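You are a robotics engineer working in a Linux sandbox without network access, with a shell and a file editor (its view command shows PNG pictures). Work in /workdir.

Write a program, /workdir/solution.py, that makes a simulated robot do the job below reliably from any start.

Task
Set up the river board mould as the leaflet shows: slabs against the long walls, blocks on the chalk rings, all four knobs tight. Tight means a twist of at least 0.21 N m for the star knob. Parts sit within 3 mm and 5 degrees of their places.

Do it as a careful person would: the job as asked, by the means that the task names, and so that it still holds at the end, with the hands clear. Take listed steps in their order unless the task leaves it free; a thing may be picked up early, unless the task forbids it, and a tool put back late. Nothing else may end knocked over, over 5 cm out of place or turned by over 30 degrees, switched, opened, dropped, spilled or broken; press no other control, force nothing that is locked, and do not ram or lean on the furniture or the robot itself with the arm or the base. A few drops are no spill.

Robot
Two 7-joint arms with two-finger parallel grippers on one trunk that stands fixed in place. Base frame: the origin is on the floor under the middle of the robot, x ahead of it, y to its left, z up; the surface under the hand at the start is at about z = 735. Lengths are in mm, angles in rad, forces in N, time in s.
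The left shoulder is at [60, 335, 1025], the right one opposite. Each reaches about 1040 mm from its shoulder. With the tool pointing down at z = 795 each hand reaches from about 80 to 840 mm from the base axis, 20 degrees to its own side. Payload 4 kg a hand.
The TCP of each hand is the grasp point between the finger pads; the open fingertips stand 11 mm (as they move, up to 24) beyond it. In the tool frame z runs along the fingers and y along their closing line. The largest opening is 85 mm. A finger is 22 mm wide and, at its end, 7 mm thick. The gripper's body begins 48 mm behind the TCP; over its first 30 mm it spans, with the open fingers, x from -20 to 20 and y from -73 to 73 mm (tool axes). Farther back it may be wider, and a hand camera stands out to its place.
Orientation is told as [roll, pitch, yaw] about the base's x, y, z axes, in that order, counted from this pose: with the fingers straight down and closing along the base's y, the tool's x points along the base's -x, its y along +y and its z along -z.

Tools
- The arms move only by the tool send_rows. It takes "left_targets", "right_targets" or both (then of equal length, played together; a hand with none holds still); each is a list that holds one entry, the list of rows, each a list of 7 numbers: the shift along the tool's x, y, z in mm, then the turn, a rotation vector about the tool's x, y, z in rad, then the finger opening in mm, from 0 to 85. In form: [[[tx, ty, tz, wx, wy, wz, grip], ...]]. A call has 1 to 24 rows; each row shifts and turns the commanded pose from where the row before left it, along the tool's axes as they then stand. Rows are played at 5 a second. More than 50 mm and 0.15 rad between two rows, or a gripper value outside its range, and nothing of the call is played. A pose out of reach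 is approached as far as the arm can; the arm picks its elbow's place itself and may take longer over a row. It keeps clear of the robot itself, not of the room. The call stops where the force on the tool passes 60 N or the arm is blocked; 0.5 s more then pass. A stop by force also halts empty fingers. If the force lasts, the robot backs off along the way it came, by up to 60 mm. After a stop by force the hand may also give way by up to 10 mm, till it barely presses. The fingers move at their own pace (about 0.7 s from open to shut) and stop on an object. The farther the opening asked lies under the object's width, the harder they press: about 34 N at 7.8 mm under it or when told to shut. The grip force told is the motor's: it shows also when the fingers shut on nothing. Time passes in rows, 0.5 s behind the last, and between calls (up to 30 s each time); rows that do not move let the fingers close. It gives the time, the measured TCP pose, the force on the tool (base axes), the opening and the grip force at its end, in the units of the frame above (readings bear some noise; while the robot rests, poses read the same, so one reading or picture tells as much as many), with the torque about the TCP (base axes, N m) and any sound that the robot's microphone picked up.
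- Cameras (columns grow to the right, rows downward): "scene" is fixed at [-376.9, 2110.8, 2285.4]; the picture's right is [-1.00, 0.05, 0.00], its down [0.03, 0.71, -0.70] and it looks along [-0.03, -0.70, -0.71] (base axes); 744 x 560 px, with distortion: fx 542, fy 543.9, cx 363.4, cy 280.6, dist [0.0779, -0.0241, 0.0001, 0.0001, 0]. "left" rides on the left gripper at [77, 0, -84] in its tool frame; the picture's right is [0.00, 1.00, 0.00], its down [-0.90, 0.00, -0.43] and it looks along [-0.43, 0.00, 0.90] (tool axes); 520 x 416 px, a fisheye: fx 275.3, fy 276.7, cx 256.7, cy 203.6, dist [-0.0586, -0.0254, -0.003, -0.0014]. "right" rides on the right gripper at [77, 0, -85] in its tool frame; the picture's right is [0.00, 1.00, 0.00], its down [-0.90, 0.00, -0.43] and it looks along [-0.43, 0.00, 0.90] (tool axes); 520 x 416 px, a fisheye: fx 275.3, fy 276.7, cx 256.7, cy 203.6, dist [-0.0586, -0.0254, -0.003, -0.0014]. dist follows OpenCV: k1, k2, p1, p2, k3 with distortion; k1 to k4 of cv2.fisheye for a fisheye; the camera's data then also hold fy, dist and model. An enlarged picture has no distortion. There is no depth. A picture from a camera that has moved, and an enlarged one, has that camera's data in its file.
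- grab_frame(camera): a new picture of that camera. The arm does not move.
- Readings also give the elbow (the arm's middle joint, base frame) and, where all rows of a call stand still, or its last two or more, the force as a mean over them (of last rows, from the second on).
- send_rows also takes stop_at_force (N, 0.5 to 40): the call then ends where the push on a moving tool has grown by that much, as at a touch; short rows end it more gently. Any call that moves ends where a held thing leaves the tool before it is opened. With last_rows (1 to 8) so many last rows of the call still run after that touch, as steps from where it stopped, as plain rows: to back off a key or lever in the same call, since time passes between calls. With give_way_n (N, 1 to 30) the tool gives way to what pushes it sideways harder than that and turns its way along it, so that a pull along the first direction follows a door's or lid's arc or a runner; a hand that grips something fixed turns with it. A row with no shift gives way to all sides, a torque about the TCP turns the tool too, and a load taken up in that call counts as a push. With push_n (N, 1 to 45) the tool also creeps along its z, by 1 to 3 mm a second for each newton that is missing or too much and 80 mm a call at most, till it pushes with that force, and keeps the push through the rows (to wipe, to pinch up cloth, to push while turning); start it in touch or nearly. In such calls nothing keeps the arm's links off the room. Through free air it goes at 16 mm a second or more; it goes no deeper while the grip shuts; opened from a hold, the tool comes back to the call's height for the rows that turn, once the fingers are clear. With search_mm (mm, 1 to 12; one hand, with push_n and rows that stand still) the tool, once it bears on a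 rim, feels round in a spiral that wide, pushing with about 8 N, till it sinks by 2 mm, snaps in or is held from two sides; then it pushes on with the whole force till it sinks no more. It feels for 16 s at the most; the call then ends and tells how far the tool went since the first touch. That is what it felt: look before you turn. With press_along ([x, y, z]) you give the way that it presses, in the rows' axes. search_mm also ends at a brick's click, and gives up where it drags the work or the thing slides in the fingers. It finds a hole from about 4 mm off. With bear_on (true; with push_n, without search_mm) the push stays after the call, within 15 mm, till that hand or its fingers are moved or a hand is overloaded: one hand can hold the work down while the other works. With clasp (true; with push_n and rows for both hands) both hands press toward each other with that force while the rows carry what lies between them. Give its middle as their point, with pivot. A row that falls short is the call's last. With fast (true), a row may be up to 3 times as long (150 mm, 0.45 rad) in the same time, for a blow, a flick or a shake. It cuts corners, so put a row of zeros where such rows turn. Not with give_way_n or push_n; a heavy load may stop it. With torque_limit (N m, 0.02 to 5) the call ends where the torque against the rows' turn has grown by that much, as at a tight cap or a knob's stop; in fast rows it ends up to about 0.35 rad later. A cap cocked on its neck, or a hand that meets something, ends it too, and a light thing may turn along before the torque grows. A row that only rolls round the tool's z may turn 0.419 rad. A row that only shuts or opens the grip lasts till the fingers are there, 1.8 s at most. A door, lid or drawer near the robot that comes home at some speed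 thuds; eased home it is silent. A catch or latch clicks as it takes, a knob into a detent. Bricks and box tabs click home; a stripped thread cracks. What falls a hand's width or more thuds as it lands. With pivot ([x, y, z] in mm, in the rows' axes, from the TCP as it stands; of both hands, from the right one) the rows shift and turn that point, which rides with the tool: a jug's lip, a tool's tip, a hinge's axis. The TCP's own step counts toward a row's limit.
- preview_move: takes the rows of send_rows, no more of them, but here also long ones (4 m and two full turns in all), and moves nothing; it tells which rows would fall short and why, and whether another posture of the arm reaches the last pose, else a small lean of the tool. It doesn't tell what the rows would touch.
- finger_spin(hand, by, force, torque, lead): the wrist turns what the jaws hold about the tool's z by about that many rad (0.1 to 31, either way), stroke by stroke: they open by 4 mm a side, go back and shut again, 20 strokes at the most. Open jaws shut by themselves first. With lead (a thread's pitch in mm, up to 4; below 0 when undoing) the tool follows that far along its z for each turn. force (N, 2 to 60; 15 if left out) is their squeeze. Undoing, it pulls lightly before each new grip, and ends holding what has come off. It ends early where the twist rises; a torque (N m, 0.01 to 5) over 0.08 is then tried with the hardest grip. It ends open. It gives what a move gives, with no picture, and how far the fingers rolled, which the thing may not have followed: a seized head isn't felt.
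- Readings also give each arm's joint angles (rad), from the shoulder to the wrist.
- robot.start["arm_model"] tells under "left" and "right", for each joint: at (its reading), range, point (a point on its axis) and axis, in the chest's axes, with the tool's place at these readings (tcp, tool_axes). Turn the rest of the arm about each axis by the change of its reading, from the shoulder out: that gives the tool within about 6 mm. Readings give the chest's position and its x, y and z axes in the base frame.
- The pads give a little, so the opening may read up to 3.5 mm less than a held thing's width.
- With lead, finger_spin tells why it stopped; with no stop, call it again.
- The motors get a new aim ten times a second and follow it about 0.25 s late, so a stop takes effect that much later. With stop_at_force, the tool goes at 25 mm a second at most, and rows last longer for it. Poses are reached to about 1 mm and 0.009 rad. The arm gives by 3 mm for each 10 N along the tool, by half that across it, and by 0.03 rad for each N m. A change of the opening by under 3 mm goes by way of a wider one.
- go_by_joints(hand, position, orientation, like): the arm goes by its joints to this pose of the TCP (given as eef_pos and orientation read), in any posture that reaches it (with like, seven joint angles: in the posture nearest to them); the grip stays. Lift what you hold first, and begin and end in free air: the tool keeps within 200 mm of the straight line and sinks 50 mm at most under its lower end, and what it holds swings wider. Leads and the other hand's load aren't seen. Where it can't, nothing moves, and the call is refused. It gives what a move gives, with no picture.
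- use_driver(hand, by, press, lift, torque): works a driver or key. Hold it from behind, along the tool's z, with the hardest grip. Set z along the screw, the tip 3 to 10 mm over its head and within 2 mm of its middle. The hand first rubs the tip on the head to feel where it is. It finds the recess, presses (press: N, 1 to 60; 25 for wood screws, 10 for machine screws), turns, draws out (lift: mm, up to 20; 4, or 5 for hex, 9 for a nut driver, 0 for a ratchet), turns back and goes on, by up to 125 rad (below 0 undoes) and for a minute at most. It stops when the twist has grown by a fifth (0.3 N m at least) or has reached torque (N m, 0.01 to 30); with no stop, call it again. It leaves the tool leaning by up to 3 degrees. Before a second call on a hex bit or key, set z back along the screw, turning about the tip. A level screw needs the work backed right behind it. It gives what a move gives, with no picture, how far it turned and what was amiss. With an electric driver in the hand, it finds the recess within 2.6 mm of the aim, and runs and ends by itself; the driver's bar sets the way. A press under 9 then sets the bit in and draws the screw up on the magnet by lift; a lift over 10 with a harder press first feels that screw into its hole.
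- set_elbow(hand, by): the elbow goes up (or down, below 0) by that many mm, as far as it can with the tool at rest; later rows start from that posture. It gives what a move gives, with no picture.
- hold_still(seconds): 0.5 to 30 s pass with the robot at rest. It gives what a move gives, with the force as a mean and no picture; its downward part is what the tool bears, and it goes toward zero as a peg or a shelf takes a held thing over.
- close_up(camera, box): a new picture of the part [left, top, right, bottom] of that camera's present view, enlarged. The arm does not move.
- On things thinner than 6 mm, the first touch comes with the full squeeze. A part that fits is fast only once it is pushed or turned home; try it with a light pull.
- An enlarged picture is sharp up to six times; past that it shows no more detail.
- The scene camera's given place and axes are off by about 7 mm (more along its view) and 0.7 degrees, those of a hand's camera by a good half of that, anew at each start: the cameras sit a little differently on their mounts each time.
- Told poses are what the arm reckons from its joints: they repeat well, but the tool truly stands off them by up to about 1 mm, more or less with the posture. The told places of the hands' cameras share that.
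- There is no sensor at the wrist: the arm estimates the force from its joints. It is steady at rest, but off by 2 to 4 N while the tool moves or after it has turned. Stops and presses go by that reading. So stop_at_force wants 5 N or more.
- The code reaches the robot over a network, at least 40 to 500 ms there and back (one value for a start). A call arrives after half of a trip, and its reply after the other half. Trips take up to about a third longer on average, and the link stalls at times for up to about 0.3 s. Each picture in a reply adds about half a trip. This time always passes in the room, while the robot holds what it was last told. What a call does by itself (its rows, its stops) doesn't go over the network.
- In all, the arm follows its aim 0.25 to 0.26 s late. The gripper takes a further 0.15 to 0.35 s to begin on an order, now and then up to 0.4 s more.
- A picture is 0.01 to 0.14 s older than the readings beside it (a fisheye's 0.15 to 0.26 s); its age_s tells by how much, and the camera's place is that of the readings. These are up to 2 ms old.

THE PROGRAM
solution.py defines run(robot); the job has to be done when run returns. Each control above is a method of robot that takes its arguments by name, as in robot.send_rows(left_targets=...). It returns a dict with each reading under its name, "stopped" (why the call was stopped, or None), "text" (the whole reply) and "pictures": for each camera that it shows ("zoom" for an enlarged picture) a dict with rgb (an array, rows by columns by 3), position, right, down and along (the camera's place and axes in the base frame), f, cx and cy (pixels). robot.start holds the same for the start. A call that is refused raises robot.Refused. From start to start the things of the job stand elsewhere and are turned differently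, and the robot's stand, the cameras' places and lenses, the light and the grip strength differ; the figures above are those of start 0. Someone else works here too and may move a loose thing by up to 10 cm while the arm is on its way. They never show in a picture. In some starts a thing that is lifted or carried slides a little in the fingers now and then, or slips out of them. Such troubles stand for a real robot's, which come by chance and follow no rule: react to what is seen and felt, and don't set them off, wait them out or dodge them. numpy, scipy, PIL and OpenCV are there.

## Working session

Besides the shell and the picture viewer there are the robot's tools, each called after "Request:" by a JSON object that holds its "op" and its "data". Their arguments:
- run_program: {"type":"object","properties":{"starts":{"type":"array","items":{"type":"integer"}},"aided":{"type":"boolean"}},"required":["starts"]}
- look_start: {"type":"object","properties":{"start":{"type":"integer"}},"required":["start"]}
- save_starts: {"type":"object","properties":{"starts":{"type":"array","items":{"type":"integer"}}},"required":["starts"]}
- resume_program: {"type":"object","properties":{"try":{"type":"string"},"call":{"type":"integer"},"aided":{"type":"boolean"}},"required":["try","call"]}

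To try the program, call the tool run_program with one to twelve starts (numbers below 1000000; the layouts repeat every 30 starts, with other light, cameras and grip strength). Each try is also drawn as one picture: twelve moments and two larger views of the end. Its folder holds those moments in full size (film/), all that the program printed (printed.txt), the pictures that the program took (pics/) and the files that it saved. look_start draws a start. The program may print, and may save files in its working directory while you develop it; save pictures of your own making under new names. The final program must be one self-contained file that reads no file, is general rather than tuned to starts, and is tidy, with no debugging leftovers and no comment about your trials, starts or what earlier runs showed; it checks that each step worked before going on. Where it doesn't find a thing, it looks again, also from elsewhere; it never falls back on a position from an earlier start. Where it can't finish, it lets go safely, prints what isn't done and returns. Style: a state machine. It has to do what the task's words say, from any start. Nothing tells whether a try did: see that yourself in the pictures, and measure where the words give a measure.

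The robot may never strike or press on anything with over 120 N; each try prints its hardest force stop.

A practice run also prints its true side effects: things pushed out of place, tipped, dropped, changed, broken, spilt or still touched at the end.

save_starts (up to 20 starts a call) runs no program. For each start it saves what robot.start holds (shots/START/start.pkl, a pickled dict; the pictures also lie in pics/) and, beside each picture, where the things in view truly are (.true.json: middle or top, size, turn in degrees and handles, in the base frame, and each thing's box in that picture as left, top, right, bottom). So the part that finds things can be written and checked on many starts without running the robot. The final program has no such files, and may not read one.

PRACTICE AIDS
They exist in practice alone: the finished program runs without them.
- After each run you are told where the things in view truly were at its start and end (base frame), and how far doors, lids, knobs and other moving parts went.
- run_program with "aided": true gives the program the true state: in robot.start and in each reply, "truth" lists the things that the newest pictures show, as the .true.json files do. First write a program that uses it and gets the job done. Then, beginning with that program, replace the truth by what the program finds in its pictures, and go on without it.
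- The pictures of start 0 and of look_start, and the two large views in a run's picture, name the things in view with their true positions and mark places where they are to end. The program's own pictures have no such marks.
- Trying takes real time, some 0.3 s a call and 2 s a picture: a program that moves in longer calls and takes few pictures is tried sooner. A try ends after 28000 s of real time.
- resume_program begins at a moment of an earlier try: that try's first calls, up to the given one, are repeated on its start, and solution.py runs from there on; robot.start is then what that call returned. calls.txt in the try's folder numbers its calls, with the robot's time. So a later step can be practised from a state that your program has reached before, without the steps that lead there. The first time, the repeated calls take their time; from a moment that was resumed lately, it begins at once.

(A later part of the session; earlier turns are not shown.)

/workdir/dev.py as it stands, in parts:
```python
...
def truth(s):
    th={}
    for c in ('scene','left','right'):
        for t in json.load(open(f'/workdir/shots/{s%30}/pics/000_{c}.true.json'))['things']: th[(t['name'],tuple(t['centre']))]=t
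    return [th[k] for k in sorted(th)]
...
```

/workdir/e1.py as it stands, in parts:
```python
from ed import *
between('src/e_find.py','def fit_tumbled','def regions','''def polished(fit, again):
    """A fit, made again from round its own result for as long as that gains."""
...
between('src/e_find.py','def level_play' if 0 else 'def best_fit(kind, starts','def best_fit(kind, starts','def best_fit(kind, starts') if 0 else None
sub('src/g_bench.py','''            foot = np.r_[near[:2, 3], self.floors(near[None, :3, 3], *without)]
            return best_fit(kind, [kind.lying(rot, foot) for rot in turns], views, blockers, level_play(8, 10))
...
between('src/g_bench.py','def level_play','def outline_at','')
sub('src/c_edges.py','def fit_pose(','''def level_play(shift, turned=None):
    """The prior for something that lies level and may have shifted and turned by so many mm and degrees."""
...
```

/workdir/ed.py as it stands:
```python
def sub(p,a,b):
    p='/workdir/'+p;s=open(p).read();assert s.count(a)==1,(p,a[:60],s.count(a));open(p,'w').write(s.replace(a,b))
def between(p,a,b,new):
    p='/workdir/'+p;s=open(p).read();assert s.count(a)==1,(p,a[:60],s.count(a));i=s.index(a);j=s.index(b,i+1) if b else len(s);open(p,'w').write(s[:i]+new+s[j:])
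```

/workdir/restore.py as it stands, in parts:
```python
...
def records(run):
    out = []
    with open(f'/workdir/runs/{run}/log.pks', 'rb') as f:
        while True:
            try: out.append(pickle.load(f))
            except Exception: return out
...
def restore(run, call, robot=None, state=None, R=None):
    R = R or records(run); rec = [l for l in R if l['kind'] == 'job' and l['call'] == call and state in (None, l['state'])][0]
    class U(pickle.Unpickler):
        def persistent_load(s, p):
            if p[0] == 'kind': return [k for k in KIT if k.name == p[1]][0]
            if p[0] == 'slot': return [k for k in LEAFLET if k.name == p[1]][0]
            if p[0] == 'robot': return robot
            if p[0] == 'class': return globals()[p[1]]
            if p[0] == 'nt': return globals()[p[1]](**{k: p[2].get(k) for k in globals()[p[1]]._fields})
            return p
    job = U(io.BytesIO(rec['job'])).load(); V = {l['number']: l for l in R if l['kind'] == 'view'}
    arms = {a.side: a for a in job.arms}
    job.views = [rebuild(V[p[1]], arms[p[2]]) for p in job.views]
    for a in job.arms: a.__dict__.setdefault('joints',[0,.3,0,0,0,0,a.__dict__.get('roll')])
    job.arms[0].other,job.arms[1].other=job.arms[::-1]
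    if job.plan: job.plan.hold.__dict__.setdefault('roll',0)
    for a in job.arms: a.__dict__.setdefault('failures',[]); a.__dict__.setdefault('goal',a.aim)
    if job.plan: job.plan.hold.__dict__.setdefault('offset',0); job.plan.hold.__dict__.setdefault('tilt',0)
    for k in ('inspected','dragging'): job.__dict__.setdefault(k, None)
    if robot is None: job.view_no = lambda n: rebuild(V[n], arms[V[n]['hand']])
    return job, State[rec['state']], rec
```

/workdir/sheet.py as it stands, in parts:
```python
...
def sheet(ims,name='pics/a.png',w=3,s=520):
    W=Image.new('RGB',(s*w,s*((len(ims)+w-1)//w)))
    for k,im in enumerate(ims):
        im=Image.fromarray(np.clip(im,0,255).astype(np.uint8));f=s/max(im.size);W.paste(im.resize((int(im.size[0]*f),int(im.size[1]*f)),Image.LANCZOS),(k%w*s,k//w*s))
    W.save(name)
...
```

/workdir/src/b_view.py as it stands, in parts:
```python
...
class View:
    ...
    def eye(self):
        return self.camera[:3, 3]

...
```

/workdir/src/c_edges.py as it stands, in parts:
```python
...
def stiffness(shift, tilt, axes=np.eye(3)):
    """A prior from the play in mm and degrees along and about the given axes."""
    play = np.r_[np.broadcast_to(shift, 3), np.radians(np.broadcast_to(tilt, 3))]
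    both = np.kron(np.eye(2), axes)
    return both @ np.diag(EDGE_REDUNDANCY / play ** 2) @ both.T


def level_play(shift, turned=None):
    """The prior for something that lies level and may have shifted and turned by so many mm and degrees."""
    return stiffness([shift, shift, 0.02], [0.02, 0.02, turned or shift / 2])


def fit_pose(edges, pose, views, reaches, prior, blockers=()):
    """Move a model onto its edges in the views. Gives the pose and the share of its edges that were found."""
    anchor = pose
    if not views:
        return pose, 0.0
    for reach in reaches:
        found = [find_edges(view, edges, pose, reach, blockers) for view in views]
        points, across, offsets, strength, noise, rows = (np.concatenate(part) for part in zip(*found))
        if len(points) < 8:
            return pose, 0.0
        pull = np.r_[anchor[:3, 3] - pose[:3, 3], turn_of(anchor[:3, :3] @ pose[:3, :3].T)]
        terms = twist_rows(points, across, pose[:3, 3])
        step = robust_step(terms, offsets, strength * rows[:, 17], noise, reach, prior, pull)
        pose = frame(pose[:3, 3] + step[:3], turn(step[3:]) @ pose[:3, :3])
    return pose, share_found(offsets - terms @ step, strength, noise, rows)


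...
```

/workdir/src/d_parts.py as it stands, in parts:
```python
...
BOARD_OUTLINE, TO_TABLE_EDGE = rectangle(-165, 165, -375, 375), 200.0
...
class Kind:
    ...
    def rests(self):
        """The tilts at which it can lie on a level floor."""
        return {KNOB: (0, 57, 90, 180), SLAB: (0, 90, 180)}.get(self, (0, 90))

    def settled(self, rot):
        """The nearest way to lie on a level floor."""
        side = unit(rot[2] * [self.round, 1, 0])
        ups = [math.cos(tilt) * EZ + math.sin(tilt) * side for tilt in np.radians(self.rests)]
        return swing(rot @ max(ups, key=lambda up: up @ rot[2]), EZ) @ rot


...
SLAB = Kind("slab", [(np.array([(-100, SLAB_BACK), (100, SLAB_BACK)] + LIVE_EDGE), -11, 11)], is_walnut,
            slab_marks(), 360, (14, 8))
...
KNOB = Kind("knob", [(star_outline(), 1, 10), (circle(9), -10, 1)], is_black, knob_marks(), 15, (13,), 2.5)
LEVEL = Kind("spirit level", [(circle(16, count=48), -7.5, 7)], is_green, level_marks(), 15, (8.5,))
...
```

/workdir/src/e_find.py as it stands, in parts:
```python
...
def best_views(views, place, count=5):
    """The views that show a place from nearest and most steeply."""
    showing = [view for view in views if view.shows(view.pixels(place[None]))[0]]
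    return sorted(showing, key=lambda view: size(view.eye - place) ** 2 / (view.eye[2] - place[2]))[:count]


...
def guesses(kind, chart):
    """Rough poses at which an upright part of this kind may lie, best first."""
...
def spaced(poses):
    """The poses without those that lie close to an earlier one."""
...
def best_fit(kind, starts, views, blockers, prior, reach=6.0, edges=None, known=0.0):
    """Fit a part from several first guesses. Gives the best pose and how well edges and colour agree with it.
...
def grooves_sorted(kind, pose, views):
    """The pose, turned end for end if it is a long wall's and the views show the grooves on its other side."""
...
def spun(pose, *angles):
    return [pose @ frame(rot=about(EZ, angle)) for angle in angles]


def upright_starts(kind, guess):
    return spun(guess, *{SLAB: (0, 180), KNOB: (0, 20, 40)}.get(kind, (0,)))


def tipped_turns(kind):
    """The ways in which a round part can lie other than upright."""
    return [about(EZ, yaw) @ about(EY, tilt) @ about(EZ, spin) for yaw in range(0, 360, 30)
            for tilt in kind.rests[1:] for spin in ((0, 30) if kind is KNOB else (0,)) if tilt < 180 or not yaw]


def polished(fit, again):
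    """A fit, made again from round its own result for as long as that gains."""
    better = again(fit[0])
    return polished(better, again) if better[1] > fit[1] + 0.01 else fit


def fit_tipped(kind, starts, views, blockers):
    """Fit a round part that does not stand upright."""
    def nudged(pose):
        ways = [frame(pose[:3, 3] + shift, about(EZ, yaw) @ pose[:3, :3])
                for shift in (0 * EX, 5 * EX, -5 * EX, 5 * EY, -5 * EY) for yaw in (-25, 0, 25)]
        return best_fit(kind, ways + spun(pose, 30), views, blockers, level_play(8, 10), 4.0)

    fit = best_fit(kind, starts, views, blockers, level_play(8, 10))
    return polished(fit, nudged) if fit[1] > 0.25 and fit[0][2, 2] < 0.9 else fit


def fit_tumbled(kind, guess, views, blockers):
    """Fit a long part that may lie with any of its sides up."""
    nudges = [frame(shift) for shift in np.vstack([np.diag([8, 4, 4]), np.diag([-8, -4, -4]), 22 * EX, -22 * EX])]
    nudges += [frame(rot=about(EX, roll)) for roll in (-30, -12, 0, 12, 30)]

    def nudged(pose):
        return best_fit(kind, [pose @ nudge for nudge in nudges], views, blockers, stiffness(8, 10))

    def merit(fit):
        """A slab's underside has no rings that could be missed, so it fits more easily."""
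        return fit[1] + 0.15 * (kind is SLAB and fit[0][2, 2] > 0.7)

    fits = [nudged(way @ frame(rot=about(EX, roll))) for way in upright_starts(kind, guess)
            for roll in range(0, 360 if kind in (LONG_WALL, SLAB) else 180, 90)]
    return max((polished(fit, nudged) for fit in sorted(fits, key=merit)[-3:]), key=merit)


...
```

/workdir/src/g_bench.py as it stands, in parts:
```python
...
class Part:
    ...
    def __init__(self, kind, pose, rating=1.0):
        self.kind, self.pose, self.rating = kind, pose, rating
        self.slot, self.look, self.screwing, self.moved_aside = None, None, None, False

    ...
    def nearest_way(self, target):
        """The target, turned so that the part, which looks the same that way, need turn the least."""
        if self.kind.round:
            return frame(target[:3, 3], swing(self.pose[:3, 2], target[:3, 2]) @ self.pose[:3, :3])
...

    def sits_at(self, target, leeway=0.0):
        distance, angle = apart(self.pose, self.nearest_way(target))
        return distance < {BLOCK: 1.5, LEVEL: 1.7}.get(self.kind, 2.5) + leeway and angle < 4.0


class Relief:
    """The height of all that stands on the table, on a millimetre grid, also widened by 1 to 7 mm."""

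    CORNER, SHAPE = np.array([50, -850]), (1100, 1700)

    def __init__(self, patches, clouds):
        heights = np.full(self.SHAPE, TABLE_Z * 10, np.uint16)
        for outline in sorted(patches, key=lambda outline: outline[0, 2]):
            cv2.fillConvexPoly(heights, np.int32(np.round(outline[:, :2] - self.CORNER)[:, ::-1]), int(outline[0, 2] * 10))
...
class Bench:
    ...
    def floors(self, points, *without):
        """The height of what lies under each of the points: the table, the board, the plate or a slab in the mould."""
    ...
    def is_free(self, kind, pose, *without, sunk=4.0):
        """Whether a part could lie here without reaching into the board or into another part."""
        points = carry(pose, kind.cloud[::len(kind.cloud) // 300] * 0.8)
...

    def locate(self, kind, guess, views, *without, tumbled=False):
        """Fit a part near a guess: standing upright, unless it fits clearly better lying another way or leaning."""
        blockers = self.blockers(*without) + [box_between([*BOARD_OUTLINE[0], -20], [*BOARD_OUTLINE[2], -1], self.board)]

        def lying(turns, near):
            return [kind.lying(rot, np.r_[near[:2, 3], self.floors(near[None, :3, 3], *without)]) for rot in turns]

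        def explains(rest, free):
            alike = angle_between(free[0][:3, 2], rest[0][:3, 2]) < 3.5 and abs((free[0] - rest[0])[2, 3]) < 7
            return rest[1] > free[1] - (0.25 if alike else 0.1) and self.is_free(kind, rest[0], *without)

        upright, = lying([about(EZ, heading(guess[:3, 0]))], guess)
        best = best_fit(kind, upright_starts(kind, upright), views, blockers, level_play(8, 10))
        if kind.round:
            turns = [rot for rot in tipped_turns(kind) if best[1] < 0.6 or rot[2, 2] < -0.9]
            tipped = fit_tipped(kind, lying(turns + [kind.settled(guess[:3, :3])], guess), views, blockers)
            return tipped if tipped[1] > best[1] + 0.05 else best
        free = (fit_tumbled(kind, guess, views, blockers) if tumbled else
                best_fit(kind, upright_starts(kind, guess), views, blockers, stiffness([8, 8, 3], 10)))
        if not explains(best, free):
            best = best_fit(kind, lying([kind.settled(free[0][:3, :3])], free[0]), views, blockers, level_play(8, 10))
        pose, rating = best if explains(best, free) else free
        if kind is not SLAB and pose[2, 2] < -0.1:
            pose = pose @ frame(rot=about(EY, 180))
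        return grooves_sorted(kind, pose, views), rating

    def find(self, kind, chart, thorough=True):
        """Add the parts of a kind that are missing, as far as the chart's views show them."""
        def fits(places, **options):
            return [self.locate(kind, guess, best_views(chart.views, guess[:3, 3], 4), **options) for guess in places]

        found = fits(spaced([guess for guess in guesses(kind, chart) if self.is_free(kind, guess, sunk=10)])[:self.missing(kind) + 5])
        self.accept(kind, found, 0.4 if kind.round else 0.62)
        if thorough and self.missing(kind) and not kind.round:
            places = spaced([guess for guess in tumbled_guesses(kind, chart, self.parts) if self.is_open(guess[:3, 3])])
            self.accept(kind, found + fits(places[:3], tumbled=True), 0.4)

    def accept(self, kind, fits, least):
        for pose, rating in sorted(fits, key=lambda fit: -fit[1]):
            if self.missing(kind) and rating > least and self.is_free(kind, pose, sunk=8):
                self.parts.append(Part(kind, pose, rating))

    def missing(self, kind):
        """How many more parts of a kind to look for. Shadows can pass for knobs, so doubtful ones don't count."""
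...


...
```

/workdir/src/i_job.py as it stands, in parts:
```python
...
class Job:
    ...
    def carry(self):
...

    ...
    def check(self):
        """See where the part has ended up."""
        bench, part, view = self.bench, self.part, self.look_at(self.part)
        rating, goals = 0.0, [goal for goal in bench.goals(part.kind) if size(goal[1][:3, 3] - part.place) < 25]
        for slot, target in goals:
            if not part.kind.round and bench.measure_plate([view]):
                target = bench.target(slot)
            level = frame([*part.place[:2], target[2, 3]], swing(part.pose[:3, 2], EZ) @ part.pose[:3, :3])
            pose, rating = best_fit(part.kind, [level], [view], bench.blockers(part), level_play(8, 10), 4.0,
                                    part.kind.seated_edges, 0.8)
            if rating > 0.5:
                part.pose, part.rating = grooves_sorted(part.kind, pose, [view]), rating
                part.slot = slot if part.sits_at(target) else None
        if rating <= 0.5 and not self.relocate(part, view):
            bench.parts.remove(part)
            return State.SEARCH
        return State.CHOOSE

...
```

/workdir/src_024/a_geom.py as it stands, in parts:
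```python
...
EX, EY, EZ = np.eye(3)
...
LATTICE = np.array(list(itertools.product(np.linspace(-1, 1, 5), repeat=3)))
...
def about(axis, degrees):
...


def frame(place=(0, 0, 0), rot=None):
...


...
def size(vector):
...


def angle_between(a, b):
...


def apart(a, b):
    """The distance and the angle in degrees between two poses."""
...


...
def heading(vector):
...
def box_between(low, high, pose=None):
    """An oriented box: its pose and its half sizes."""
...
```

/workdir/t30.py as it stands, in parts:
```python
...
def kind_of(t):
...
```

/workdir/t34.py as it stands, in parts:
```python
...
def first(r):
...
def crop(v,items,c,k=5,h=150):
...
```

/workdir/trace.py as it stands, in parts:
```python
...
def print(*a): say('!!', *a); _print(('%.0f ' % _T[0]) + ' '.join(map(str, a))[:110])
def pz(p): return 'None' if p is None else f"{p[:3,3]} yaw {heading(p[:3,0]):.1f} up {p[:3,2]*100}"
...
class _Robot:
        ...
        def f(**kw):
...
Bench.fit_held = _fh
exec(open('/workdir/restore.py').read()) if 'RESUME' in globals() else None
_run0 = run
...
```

```bash
cd /workdir && cat > p1.py <<'EOF'
from ed import *
between('src/e_find.py','def fit_tipped(','def fit_tumbled(','''def fit_round(kind, starts, views, blockers, prior):
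    """Fit a round part. Its edges are short, so a fit that is not clear is tried again from round itself."""
    def nudged(pose):
        ways = [frame(pose[:3, 3] + shift, about(EZ, yaw) @ pose[:3, :3])
                for shift in (0 * EX, 5 * EX, -5 * EX, 5 * EY, -5 * EY) for yaw in (-25, 0, 25)]
        return best_fit(kind, ways + spun(pose, 30), views, blockers, prior, 4.0)

    fit = best_fit(kind, starts, views, blockers, prior)
    return polished(fit, nudged) if 0.2 < fit[1] < 0.6 else fit


''')
between('src/e_find.py','def tipped_turns(','def polished(','''def tipped_turns(kind, tilts):
    """The ways in which a round part can lie at these tilts."""
    return [about(EZ, yaw) @ about(EY, tilt) @ about(EZ, spin) for yaw in range(0, 360, 30)
            for tilt in tilts for spin in ((0, 30) if kind is KNOB else (0,)) if tilt < 180 or not yaw]


''')
between('src/g_bench.py','    def locate(','    def find(','''    def lying(self, kind, turns, near, *without):
        """The poses in which a part, turned in these ways, rests on the floor under a pose."""
        return [kind.lying(rot, np.r_[near[:2, 3], self.floors(near[None, :3, 3], *without)]) for rot in turns]

    def locate(self, kind, guess, views, *without, tumbled=False):
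        """Fit a part near a guess: standing upright, unless it fits clearly better lying another way or leaning."""
        blockers = self.blockers(*without) + [box_between([*BOARD_OUTLINE[0], -20], [*BOARD_OUTLINE[2], -1], self.board)]
        upright = upright_starts(kind, self.lying(kind, [about(EZ, heading(guess[:3, 0]))], guess, *without)[0])
        if kind.round:
            best = fit_round(kind, upright, views, blockers, RESTING)
            tilts = kind.rests[1 if best[1] < 0.6 else 3:]
            turns = tipped_turns(kind, tilts) + [kind.settled(guess[:3, :3])]
            tipped = fit_round(kind, self.lying(kind, turns, guess, *without), views, blockers, RESTING)
            best = tipped if tipped[1] > best[1] + 0.05 else best
            if not 0.2 < best[1] < 0.55:
                return best
            starts = self.lying(kind, tipped_turns(kind, [40]), guess, *without) + [guess, best[0]]
            leaning = fit_round(kind, starts, views, blockers, LEANING)
            return leaning if leaning[1] > max(best[1] + 0.1, 0.5) else best

        def explains(rest, free):
            alike = angle_between(free[0][:3, 2], rest[0][:3, 2]) < 3.5 and abs((free[0] - rest[0])[2, 3]) < 7
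            return rest[1] > free[1] - (0.25 if alike else 0.1) and self.is_free(kind, rest[0], *without)

        best = best_fit(kind, upright, views, blockers, RESTING)
        free = (fit_tumbled(kind, guess, views, blockers) if tumbled else
                best_fit(kind, upright_starts(kind, guess), views, blockers, LEANING))
        if not explains(best, free):
            best = best_fit(kind, self.lying(kind, [kind.settled(free[0][:3, :3])], free[0], *without), views, blockers, RESTING)
        pose, rating = best if explains(best, free) else free
        if kind is not SLAB and pose[2, 2] < -0.1:
            pose = pose @ frame(rot=about(EY, 180))
        return grooves_sorted(kind, pose, views), rating

''')
sub('src/c_edges.py','def fit_pose(','''RESTING, LEANING = level_play(8, 10), stiffness([8, 8, 3], 10)


def fit_pose(''')
EOF
python p1.py && sed -i 's/level_play(8, 10), 4.0/RESTING, 4.0/' src/i_job.py && grep -n "level_play(8, 10)" src/* ; (timeout 560 python t35.py 024_start133 024_start137 024_start140 021_start121 024_start139 > o1.txt 2>&1 & timeout 560 python t35.py 021_start122 021_start120 021_start129 024_start142 021_start131 > o2.txt 2>&1; wait); cat o1.txt o2.txt
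```

```text
src/c_edges.py:156:RESTING, LEANING = level_play(8, 10), stiffness([8, 8, 3], 10)
133 42s k0.59/d1 k0.48/d1 [k0.52 t0 310,-19] k0.54/d1 s0.42/d1/t90:47
137 35s k0.54/d1 k0.63/d1/t90:90 [k0.63 t0 506,-235] k0.58/d2/t3:0 s0.68/d1
140 41s k0.61/d1 k0.64/d1 k0.62/d1/t90:90 [k0.62 t90 339,-209] [k0.46 t90 324,-196] s0.76/d1
Traceback (most recent call last):
  File "/workdir/t35.py", line 3, in <module>
    job,B,ch=first(r);t0=time.time();o=[]
             ~~~~~^^^
  File "/workdir/t34.py", line 3, in first
    R=records(r);call=[l['call'] for l in R if l['kind']=='job' and l['state']=='CHOOSE'][0]
                      ~~~~~~~~~~~~~~~~~~~~~~~~~~~~~~~~~~~~~~~~~~~~~~~~~~~~~~~~~~~~~~~~~~~^^^
IndexError: list index out of range
122 45s k0.59/d1 [k0.63 t0 413,-122] k0.60/d1 k0.54/d1/t90:90 [k0.34 t90 373,-252] s0.57/d1
120 35s k0.58/d1 [k0.52 t0 368,-244] k0.53/d2 k0.58/d1 s0.74/d0/t90:90
Traceback (most recent call last):
  File "/workdir/t35.py", line 3, in <module>
    job,B,ch=first(r);t0=time.time();o=[]
             ~~~~~^^^
  File "/workdir/t34.py", line 3, in first
    R=records(r);call=[l['call'] for l in R if l['kind']=='job' and l['state']=='CHOOSE'][0]
                      ~~~~~~~~~~~~~~~~~~~~~~~~~~~~~~~~~~~~~~~~~~~~~~~~~~~~~~~~~~~~~~~~~~~^^^
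IndexError: list index out of range
```

```bash
cd /workdir && cat > t36.py <<'EOF'
from t34 import *
r='024_start133';job,B,ch=first(r);k=LEVEL
print([t for t in truth(133) if kind_of(t) is k])
R=records(r);j2,_,_=restore(r,[l['call'] for l in R if l['kind']=='job' and l['state']=='CHOOSE'][0],state='CHOOSE',R=R)
old=[p for p in j2.bench.parts if p.kind is k][0];print(pz(old.pose),old.rating)
g=spaced([g for g in guesses(k,ch) if B.is_free(k,g,sunk=10)])[0];V=best_views(job.views,g[:3,3],4)
p,q=B.locate(k,g,V);print(pz(p),q)
bl=B.blockers()+[box_between([*BOARD_OUTLINE[0], -20], [*BOARD_OUTLINE[2], -1], B.board)]
st=B.lying(k,tipped_turns(k,[40]),g);f=fit_round(k,st,V,bl,LEANING);print(pz(f[0]),f[1])
sheet([crop(v,[(k.edges[::2],x)],p[:3,3]) for x in (p,f[0],old.pose) for v in V],w=4,s=300)
EOF
python t36.py
```

```text
[{'name': 'round spirit level', 'centre': [293.0, 36.0, 751.0], 'size': [32.0, 32.0, 15.0], 'yaw': 18.0, 'tilt': 47, 'foot_top_z': [732.0, 770.0], 'box': [377, -3, 407, 20]}]
[292.34  36.07 755.56] yaw -178.19 up [-79.01  -0.87  61.29] 0.5485189928942157
[293.55  37.34 750.97] yaw 93.47 up [-5.8  99.83  0.  ] 0.42073382149373856
[292.91  35.35 750.84] yaw -176.35 up [-69.87   0.25  71.54] 0.5168191633887081
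```

View /workdir/pics/a.png

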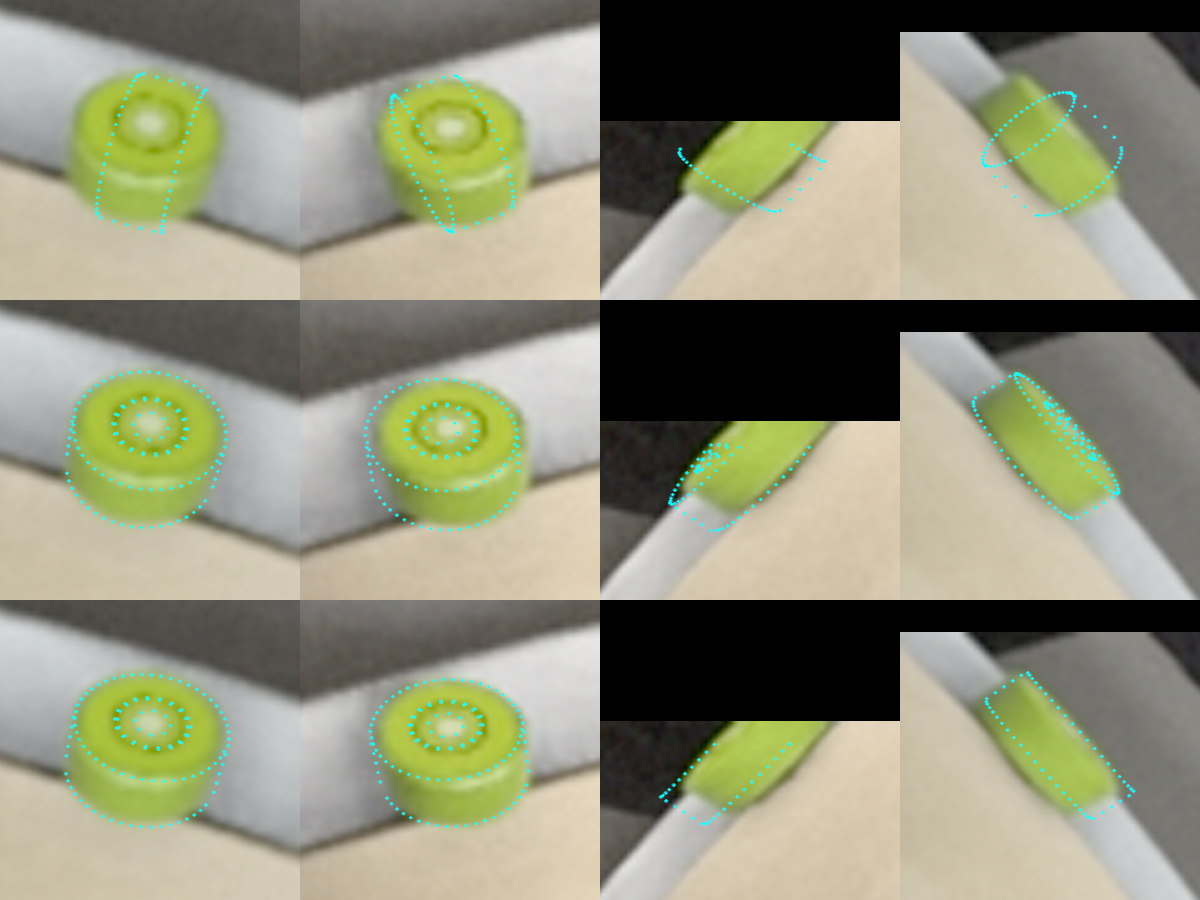

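```bash
cd /workdir && cat > t36.py <<'EOF'
from t34 import *
r='024_start137';job,B,ch=first(r);k=KNOB
print([t for t in truth(137) if kind_of(t) is k and abs(t['centre'][0]-457)<9])
g=[g for g in spaced([g for g in guesses(k,ch) if B.is_free(k,g,sunk=10)]) if size(g[:2,3]-(457,51))<25][0];V=best_views(job.views,g[:3,3],4)
print(pz(g));p,q=B.locate(k,g,V);print(pz(p),q)
bl=B.blockers()+[box_between([*BOARD_OUTLINE[0], -20], [*BOARD_OUTLINE[2], -1], B.board)]
st=upright_starts(k,B.lying(k,[np.eye(3)],g)[0]);f=fit_round(k,st,V,bl,RESTING);print(pz(f[0]),f[1])
st=upright_starts(k,B.lying(k,[np.eye(3)],p)[0]);f2=fit_round(k,st,V,bl,RESTING);print(pz(f2[0]),f2[1])
sheet([crop(v,[(k.edges[::3],x)],p[:3,3]) for x in (p,f[0]) for v in V],w=4,s=300)
EOF
python t36.py
```

```text
[{'name': 'star knob', 'centre': [457.0, 51.0, 763.0], 'size': [32.0, 28.0, 20.0], 'yaw': -100.0, 'tilt': 0, 'foot_top_z': [753.0, 773.0], 'box': [436, 124, 456, 149]}]
[454.63  52.59 763.  ] yaw 0.00 up [  0.   0. 100.]
[455.94  52.6  762.22] yaw 18.52 up [ 3.9  -3.48 99.86] 0.5769783354836926
[455.77  53.41 745.  ] yaw 38.59 up [ -0.  -0. 100.] 0.3536247994407298
[456.22  52.54 763.  ] yaw 20.42 up [  0.  -0. 100.] 0.5415031430904247
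```

View /workdir/pics/a.png

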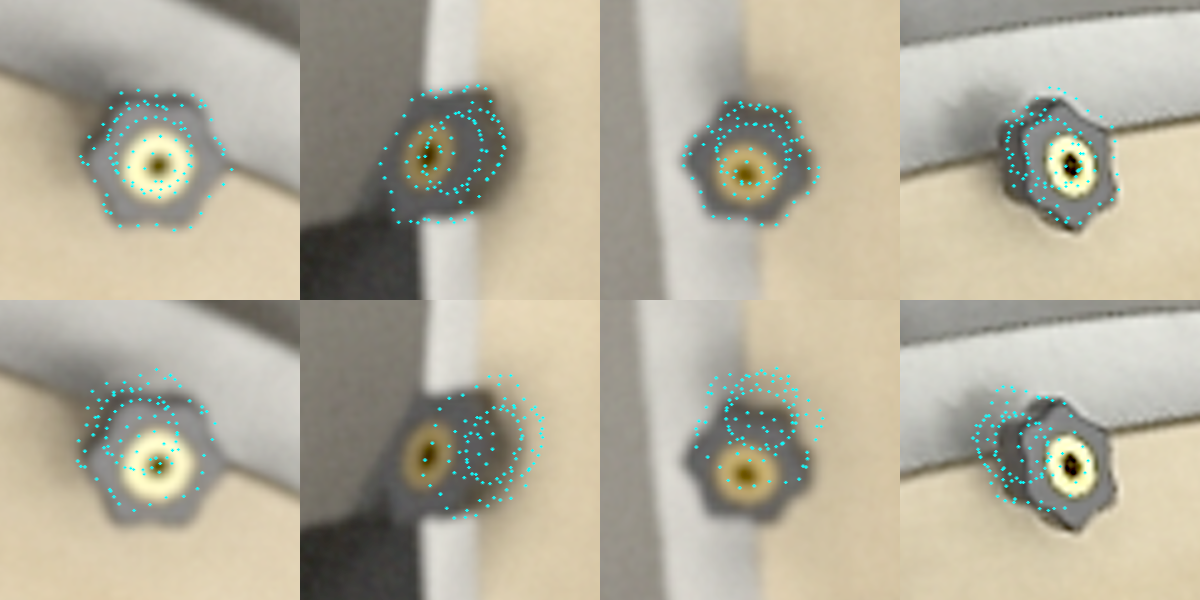

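```bash
cd /workdir && cat > p1.py <<'EOF'
from ed import *
between('src/g_bench.py','    def lying(','        def explains(','''    def lying(self, kind, turns, near, *without):
        """The poses in which a part, turned in these ways, rests on a floor under a pose; at a step there are two."""
        floors = np.unique(self.floors(carry(frame(near[:3, 3]), 5 * LATTICE), *without))
        return [kind.lying(rot, np.r_[near[:2, 3], floor]) for rot in turns for floor in floors]

    def locate(self, kind, guess, views, *without, tumbled=False):
        """Fit a part near a guess: standing upright, unless it fits clearly better lying another way or leaning."""
        blockers = self.blockers(*without) + [box_between([*BOARD_OUTLINE[0], -20], [*BOARD_OUTLINE[2], -1], self.board)]

        def lying(turns, near=guess):
            return self.lying(kind, turns, near, *without)

        upright = lying([about(EZ, heading(guess[:3, 0]) + spin) for spin in first_spins(kind)])
        if kind.round:
            best = fit_round(kind, upright, views, blockers, RESTING)
            turns = tipped_turns(kind, kind.rests[1 if best[1] < 0.6 else 3:]) + [kind.settled(guess[:3, :3])]
            tipped = fit_round(kind, lying(turns), views, blockers, RESTING)
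            best = tipped if tipped[1] > best[1] + 0.05 else best
            if not 0.2 < best[1] < 0.55:
                return best
            free = fit_round(kind, lying(tipped_turns(kind, [40])) + [guess], views, blockers, LEANING)
            leans = angle_between(free[0][:3, 2], kind.settled(free[0][:3, :3])[:, 2]) > 12
            return free if leans and free[1] > max(best[1] + 0.05, 0.48) else best

''')
sub('src/g_bench.py','''best_fit(kind, upright_starts(kind, guess), views, blockers, LEANING))''','''best_fit(kind, spun(guess, *first_spins(kind)), views, blockers, LEANING))''')
sub('src/g_bench.py','''self.lying(kind, [kind.settled(free[0][:3, :3])], free[0], *without)''','''lying([kind.settled(free[0][:3, :3])], free[0])''')
between('src/e_find.py','def upright_starts(','def tipped_turns(','''def first_spins(kind):
    """The turns about its upright axis that the fit of a part has to start from."""
    return {SLAB: (0, 180), KNOB: (0, 20, 40)}.get(kind, (0,))


''')
sub('src/e_find.py','for way in upright_starts(kind, guess)','for way in spun(guess, *first_spins(kind))')
sub('src/g_bench.py','''            if self.missing(kind) and rating > least and self.is_free(kind, pose, sunk=8):''','''            doubt = 0.08 * (kind is KNOB and pose[2, 2] < 0.9)
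            if self.missing(kind) and rating > least + doubt and self.is_free(kind, pose, sunk=8):''')
EOF
python p1.py && grep -n "upright_starts" src/*; (timeout 560 python t35.py 024_start133 024_start137 024_start140 024_start139 > o1.txt 2>&1 & timeout 560 python t35.py 021_start122 024_start142 021_start131 021_start125 > o2.txt 2>&1; wait); cat o1.txt o2.txt
```

```text
133 48s k0.59/d1 k0.48/d1 [k0.52 t0 310,-19] k0.54/d1 s0.52/d1/t44:47
137 39s k0.54/d1 k0.63/d1/t90:90 [k0.63 t0 506,-235] k0.54/d2 s0.68/d1
140 50s k0.61/d1 k0.64/d1 k0.62/d1/t90:90 [k0.62 t90 339,-209] [k0.46 t90 324,-196] s0.76/d1
139 32s [k0.56 t0 350,-158] k0.57/d1 k0.61/d1 k0.65/d1 [k0.41 t90 271,-245] s0.66/d1/t90:90
122 43s k0.59/d1 [k0.63 t0 413,-122] k0.60/d1 k0.54/d1/t90:90 [k0.34 t90 373,-252] s0.57/d1
142 43s k0.60/d0 k0.62/d2/t90:90 k0.59/d1 [k0.60 t0 309,-179] [k0.41 t90 270,-269] s0.67/d1
131 35s k0.62/d1 k0.65/d0/t57:57 [k0.61 t0 360,-236] k0.66/d1 [k0.36 t90 326,-259] [k0.36 t90 326,-247] s0.64/d1
125 26s [k0.64 t0 338,-103] k0.64/d1 k0.64/d1 s0.68/d1
```

```bash
cd /workdir && cat > p1.py <<'EOF'
from ed import *
sub('src/g_bench.py','''        self.slot, self.look, self.screwing, self.moved_aside = None, None, None, False''','''        self.slot, self.look, self.screwing, self.moved_aside, self.misses = None, None, None, False, 0''')
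between('src/g_bench.py','    def sits_at(','class Relief','''    def sits_at(self, target, leeway=0.0):
        """Whether the part is well within its tolerance. The margin for small parts shrinks with each miss."""
        distance, angle = apart(self.pose, self.nearest_way(target))
        return distance < leeway + (min(2.1, 1.6 + 0.25 * self.misses) if self.kind.round else 2.5) and angle < 4.0


''')
sub('src/i_job.py','''                part.slot = slot if part.sits_at(target) else None
''','''                part.slot = slot if part.sits_at(target) else None
                part.misses += part.slot is None
''')
sub('restore.py','''    for k in ('inspected','dragging')''','''    for q in (job.bench.parts if job.bench else [])+([job.part] if job.part else []): q.__dict__.setdefault('misses',0)
    for k in ('inspected','dragging')''')
EOF
python p1.py && python build.py trace.py
```

```text
2364 lines
```

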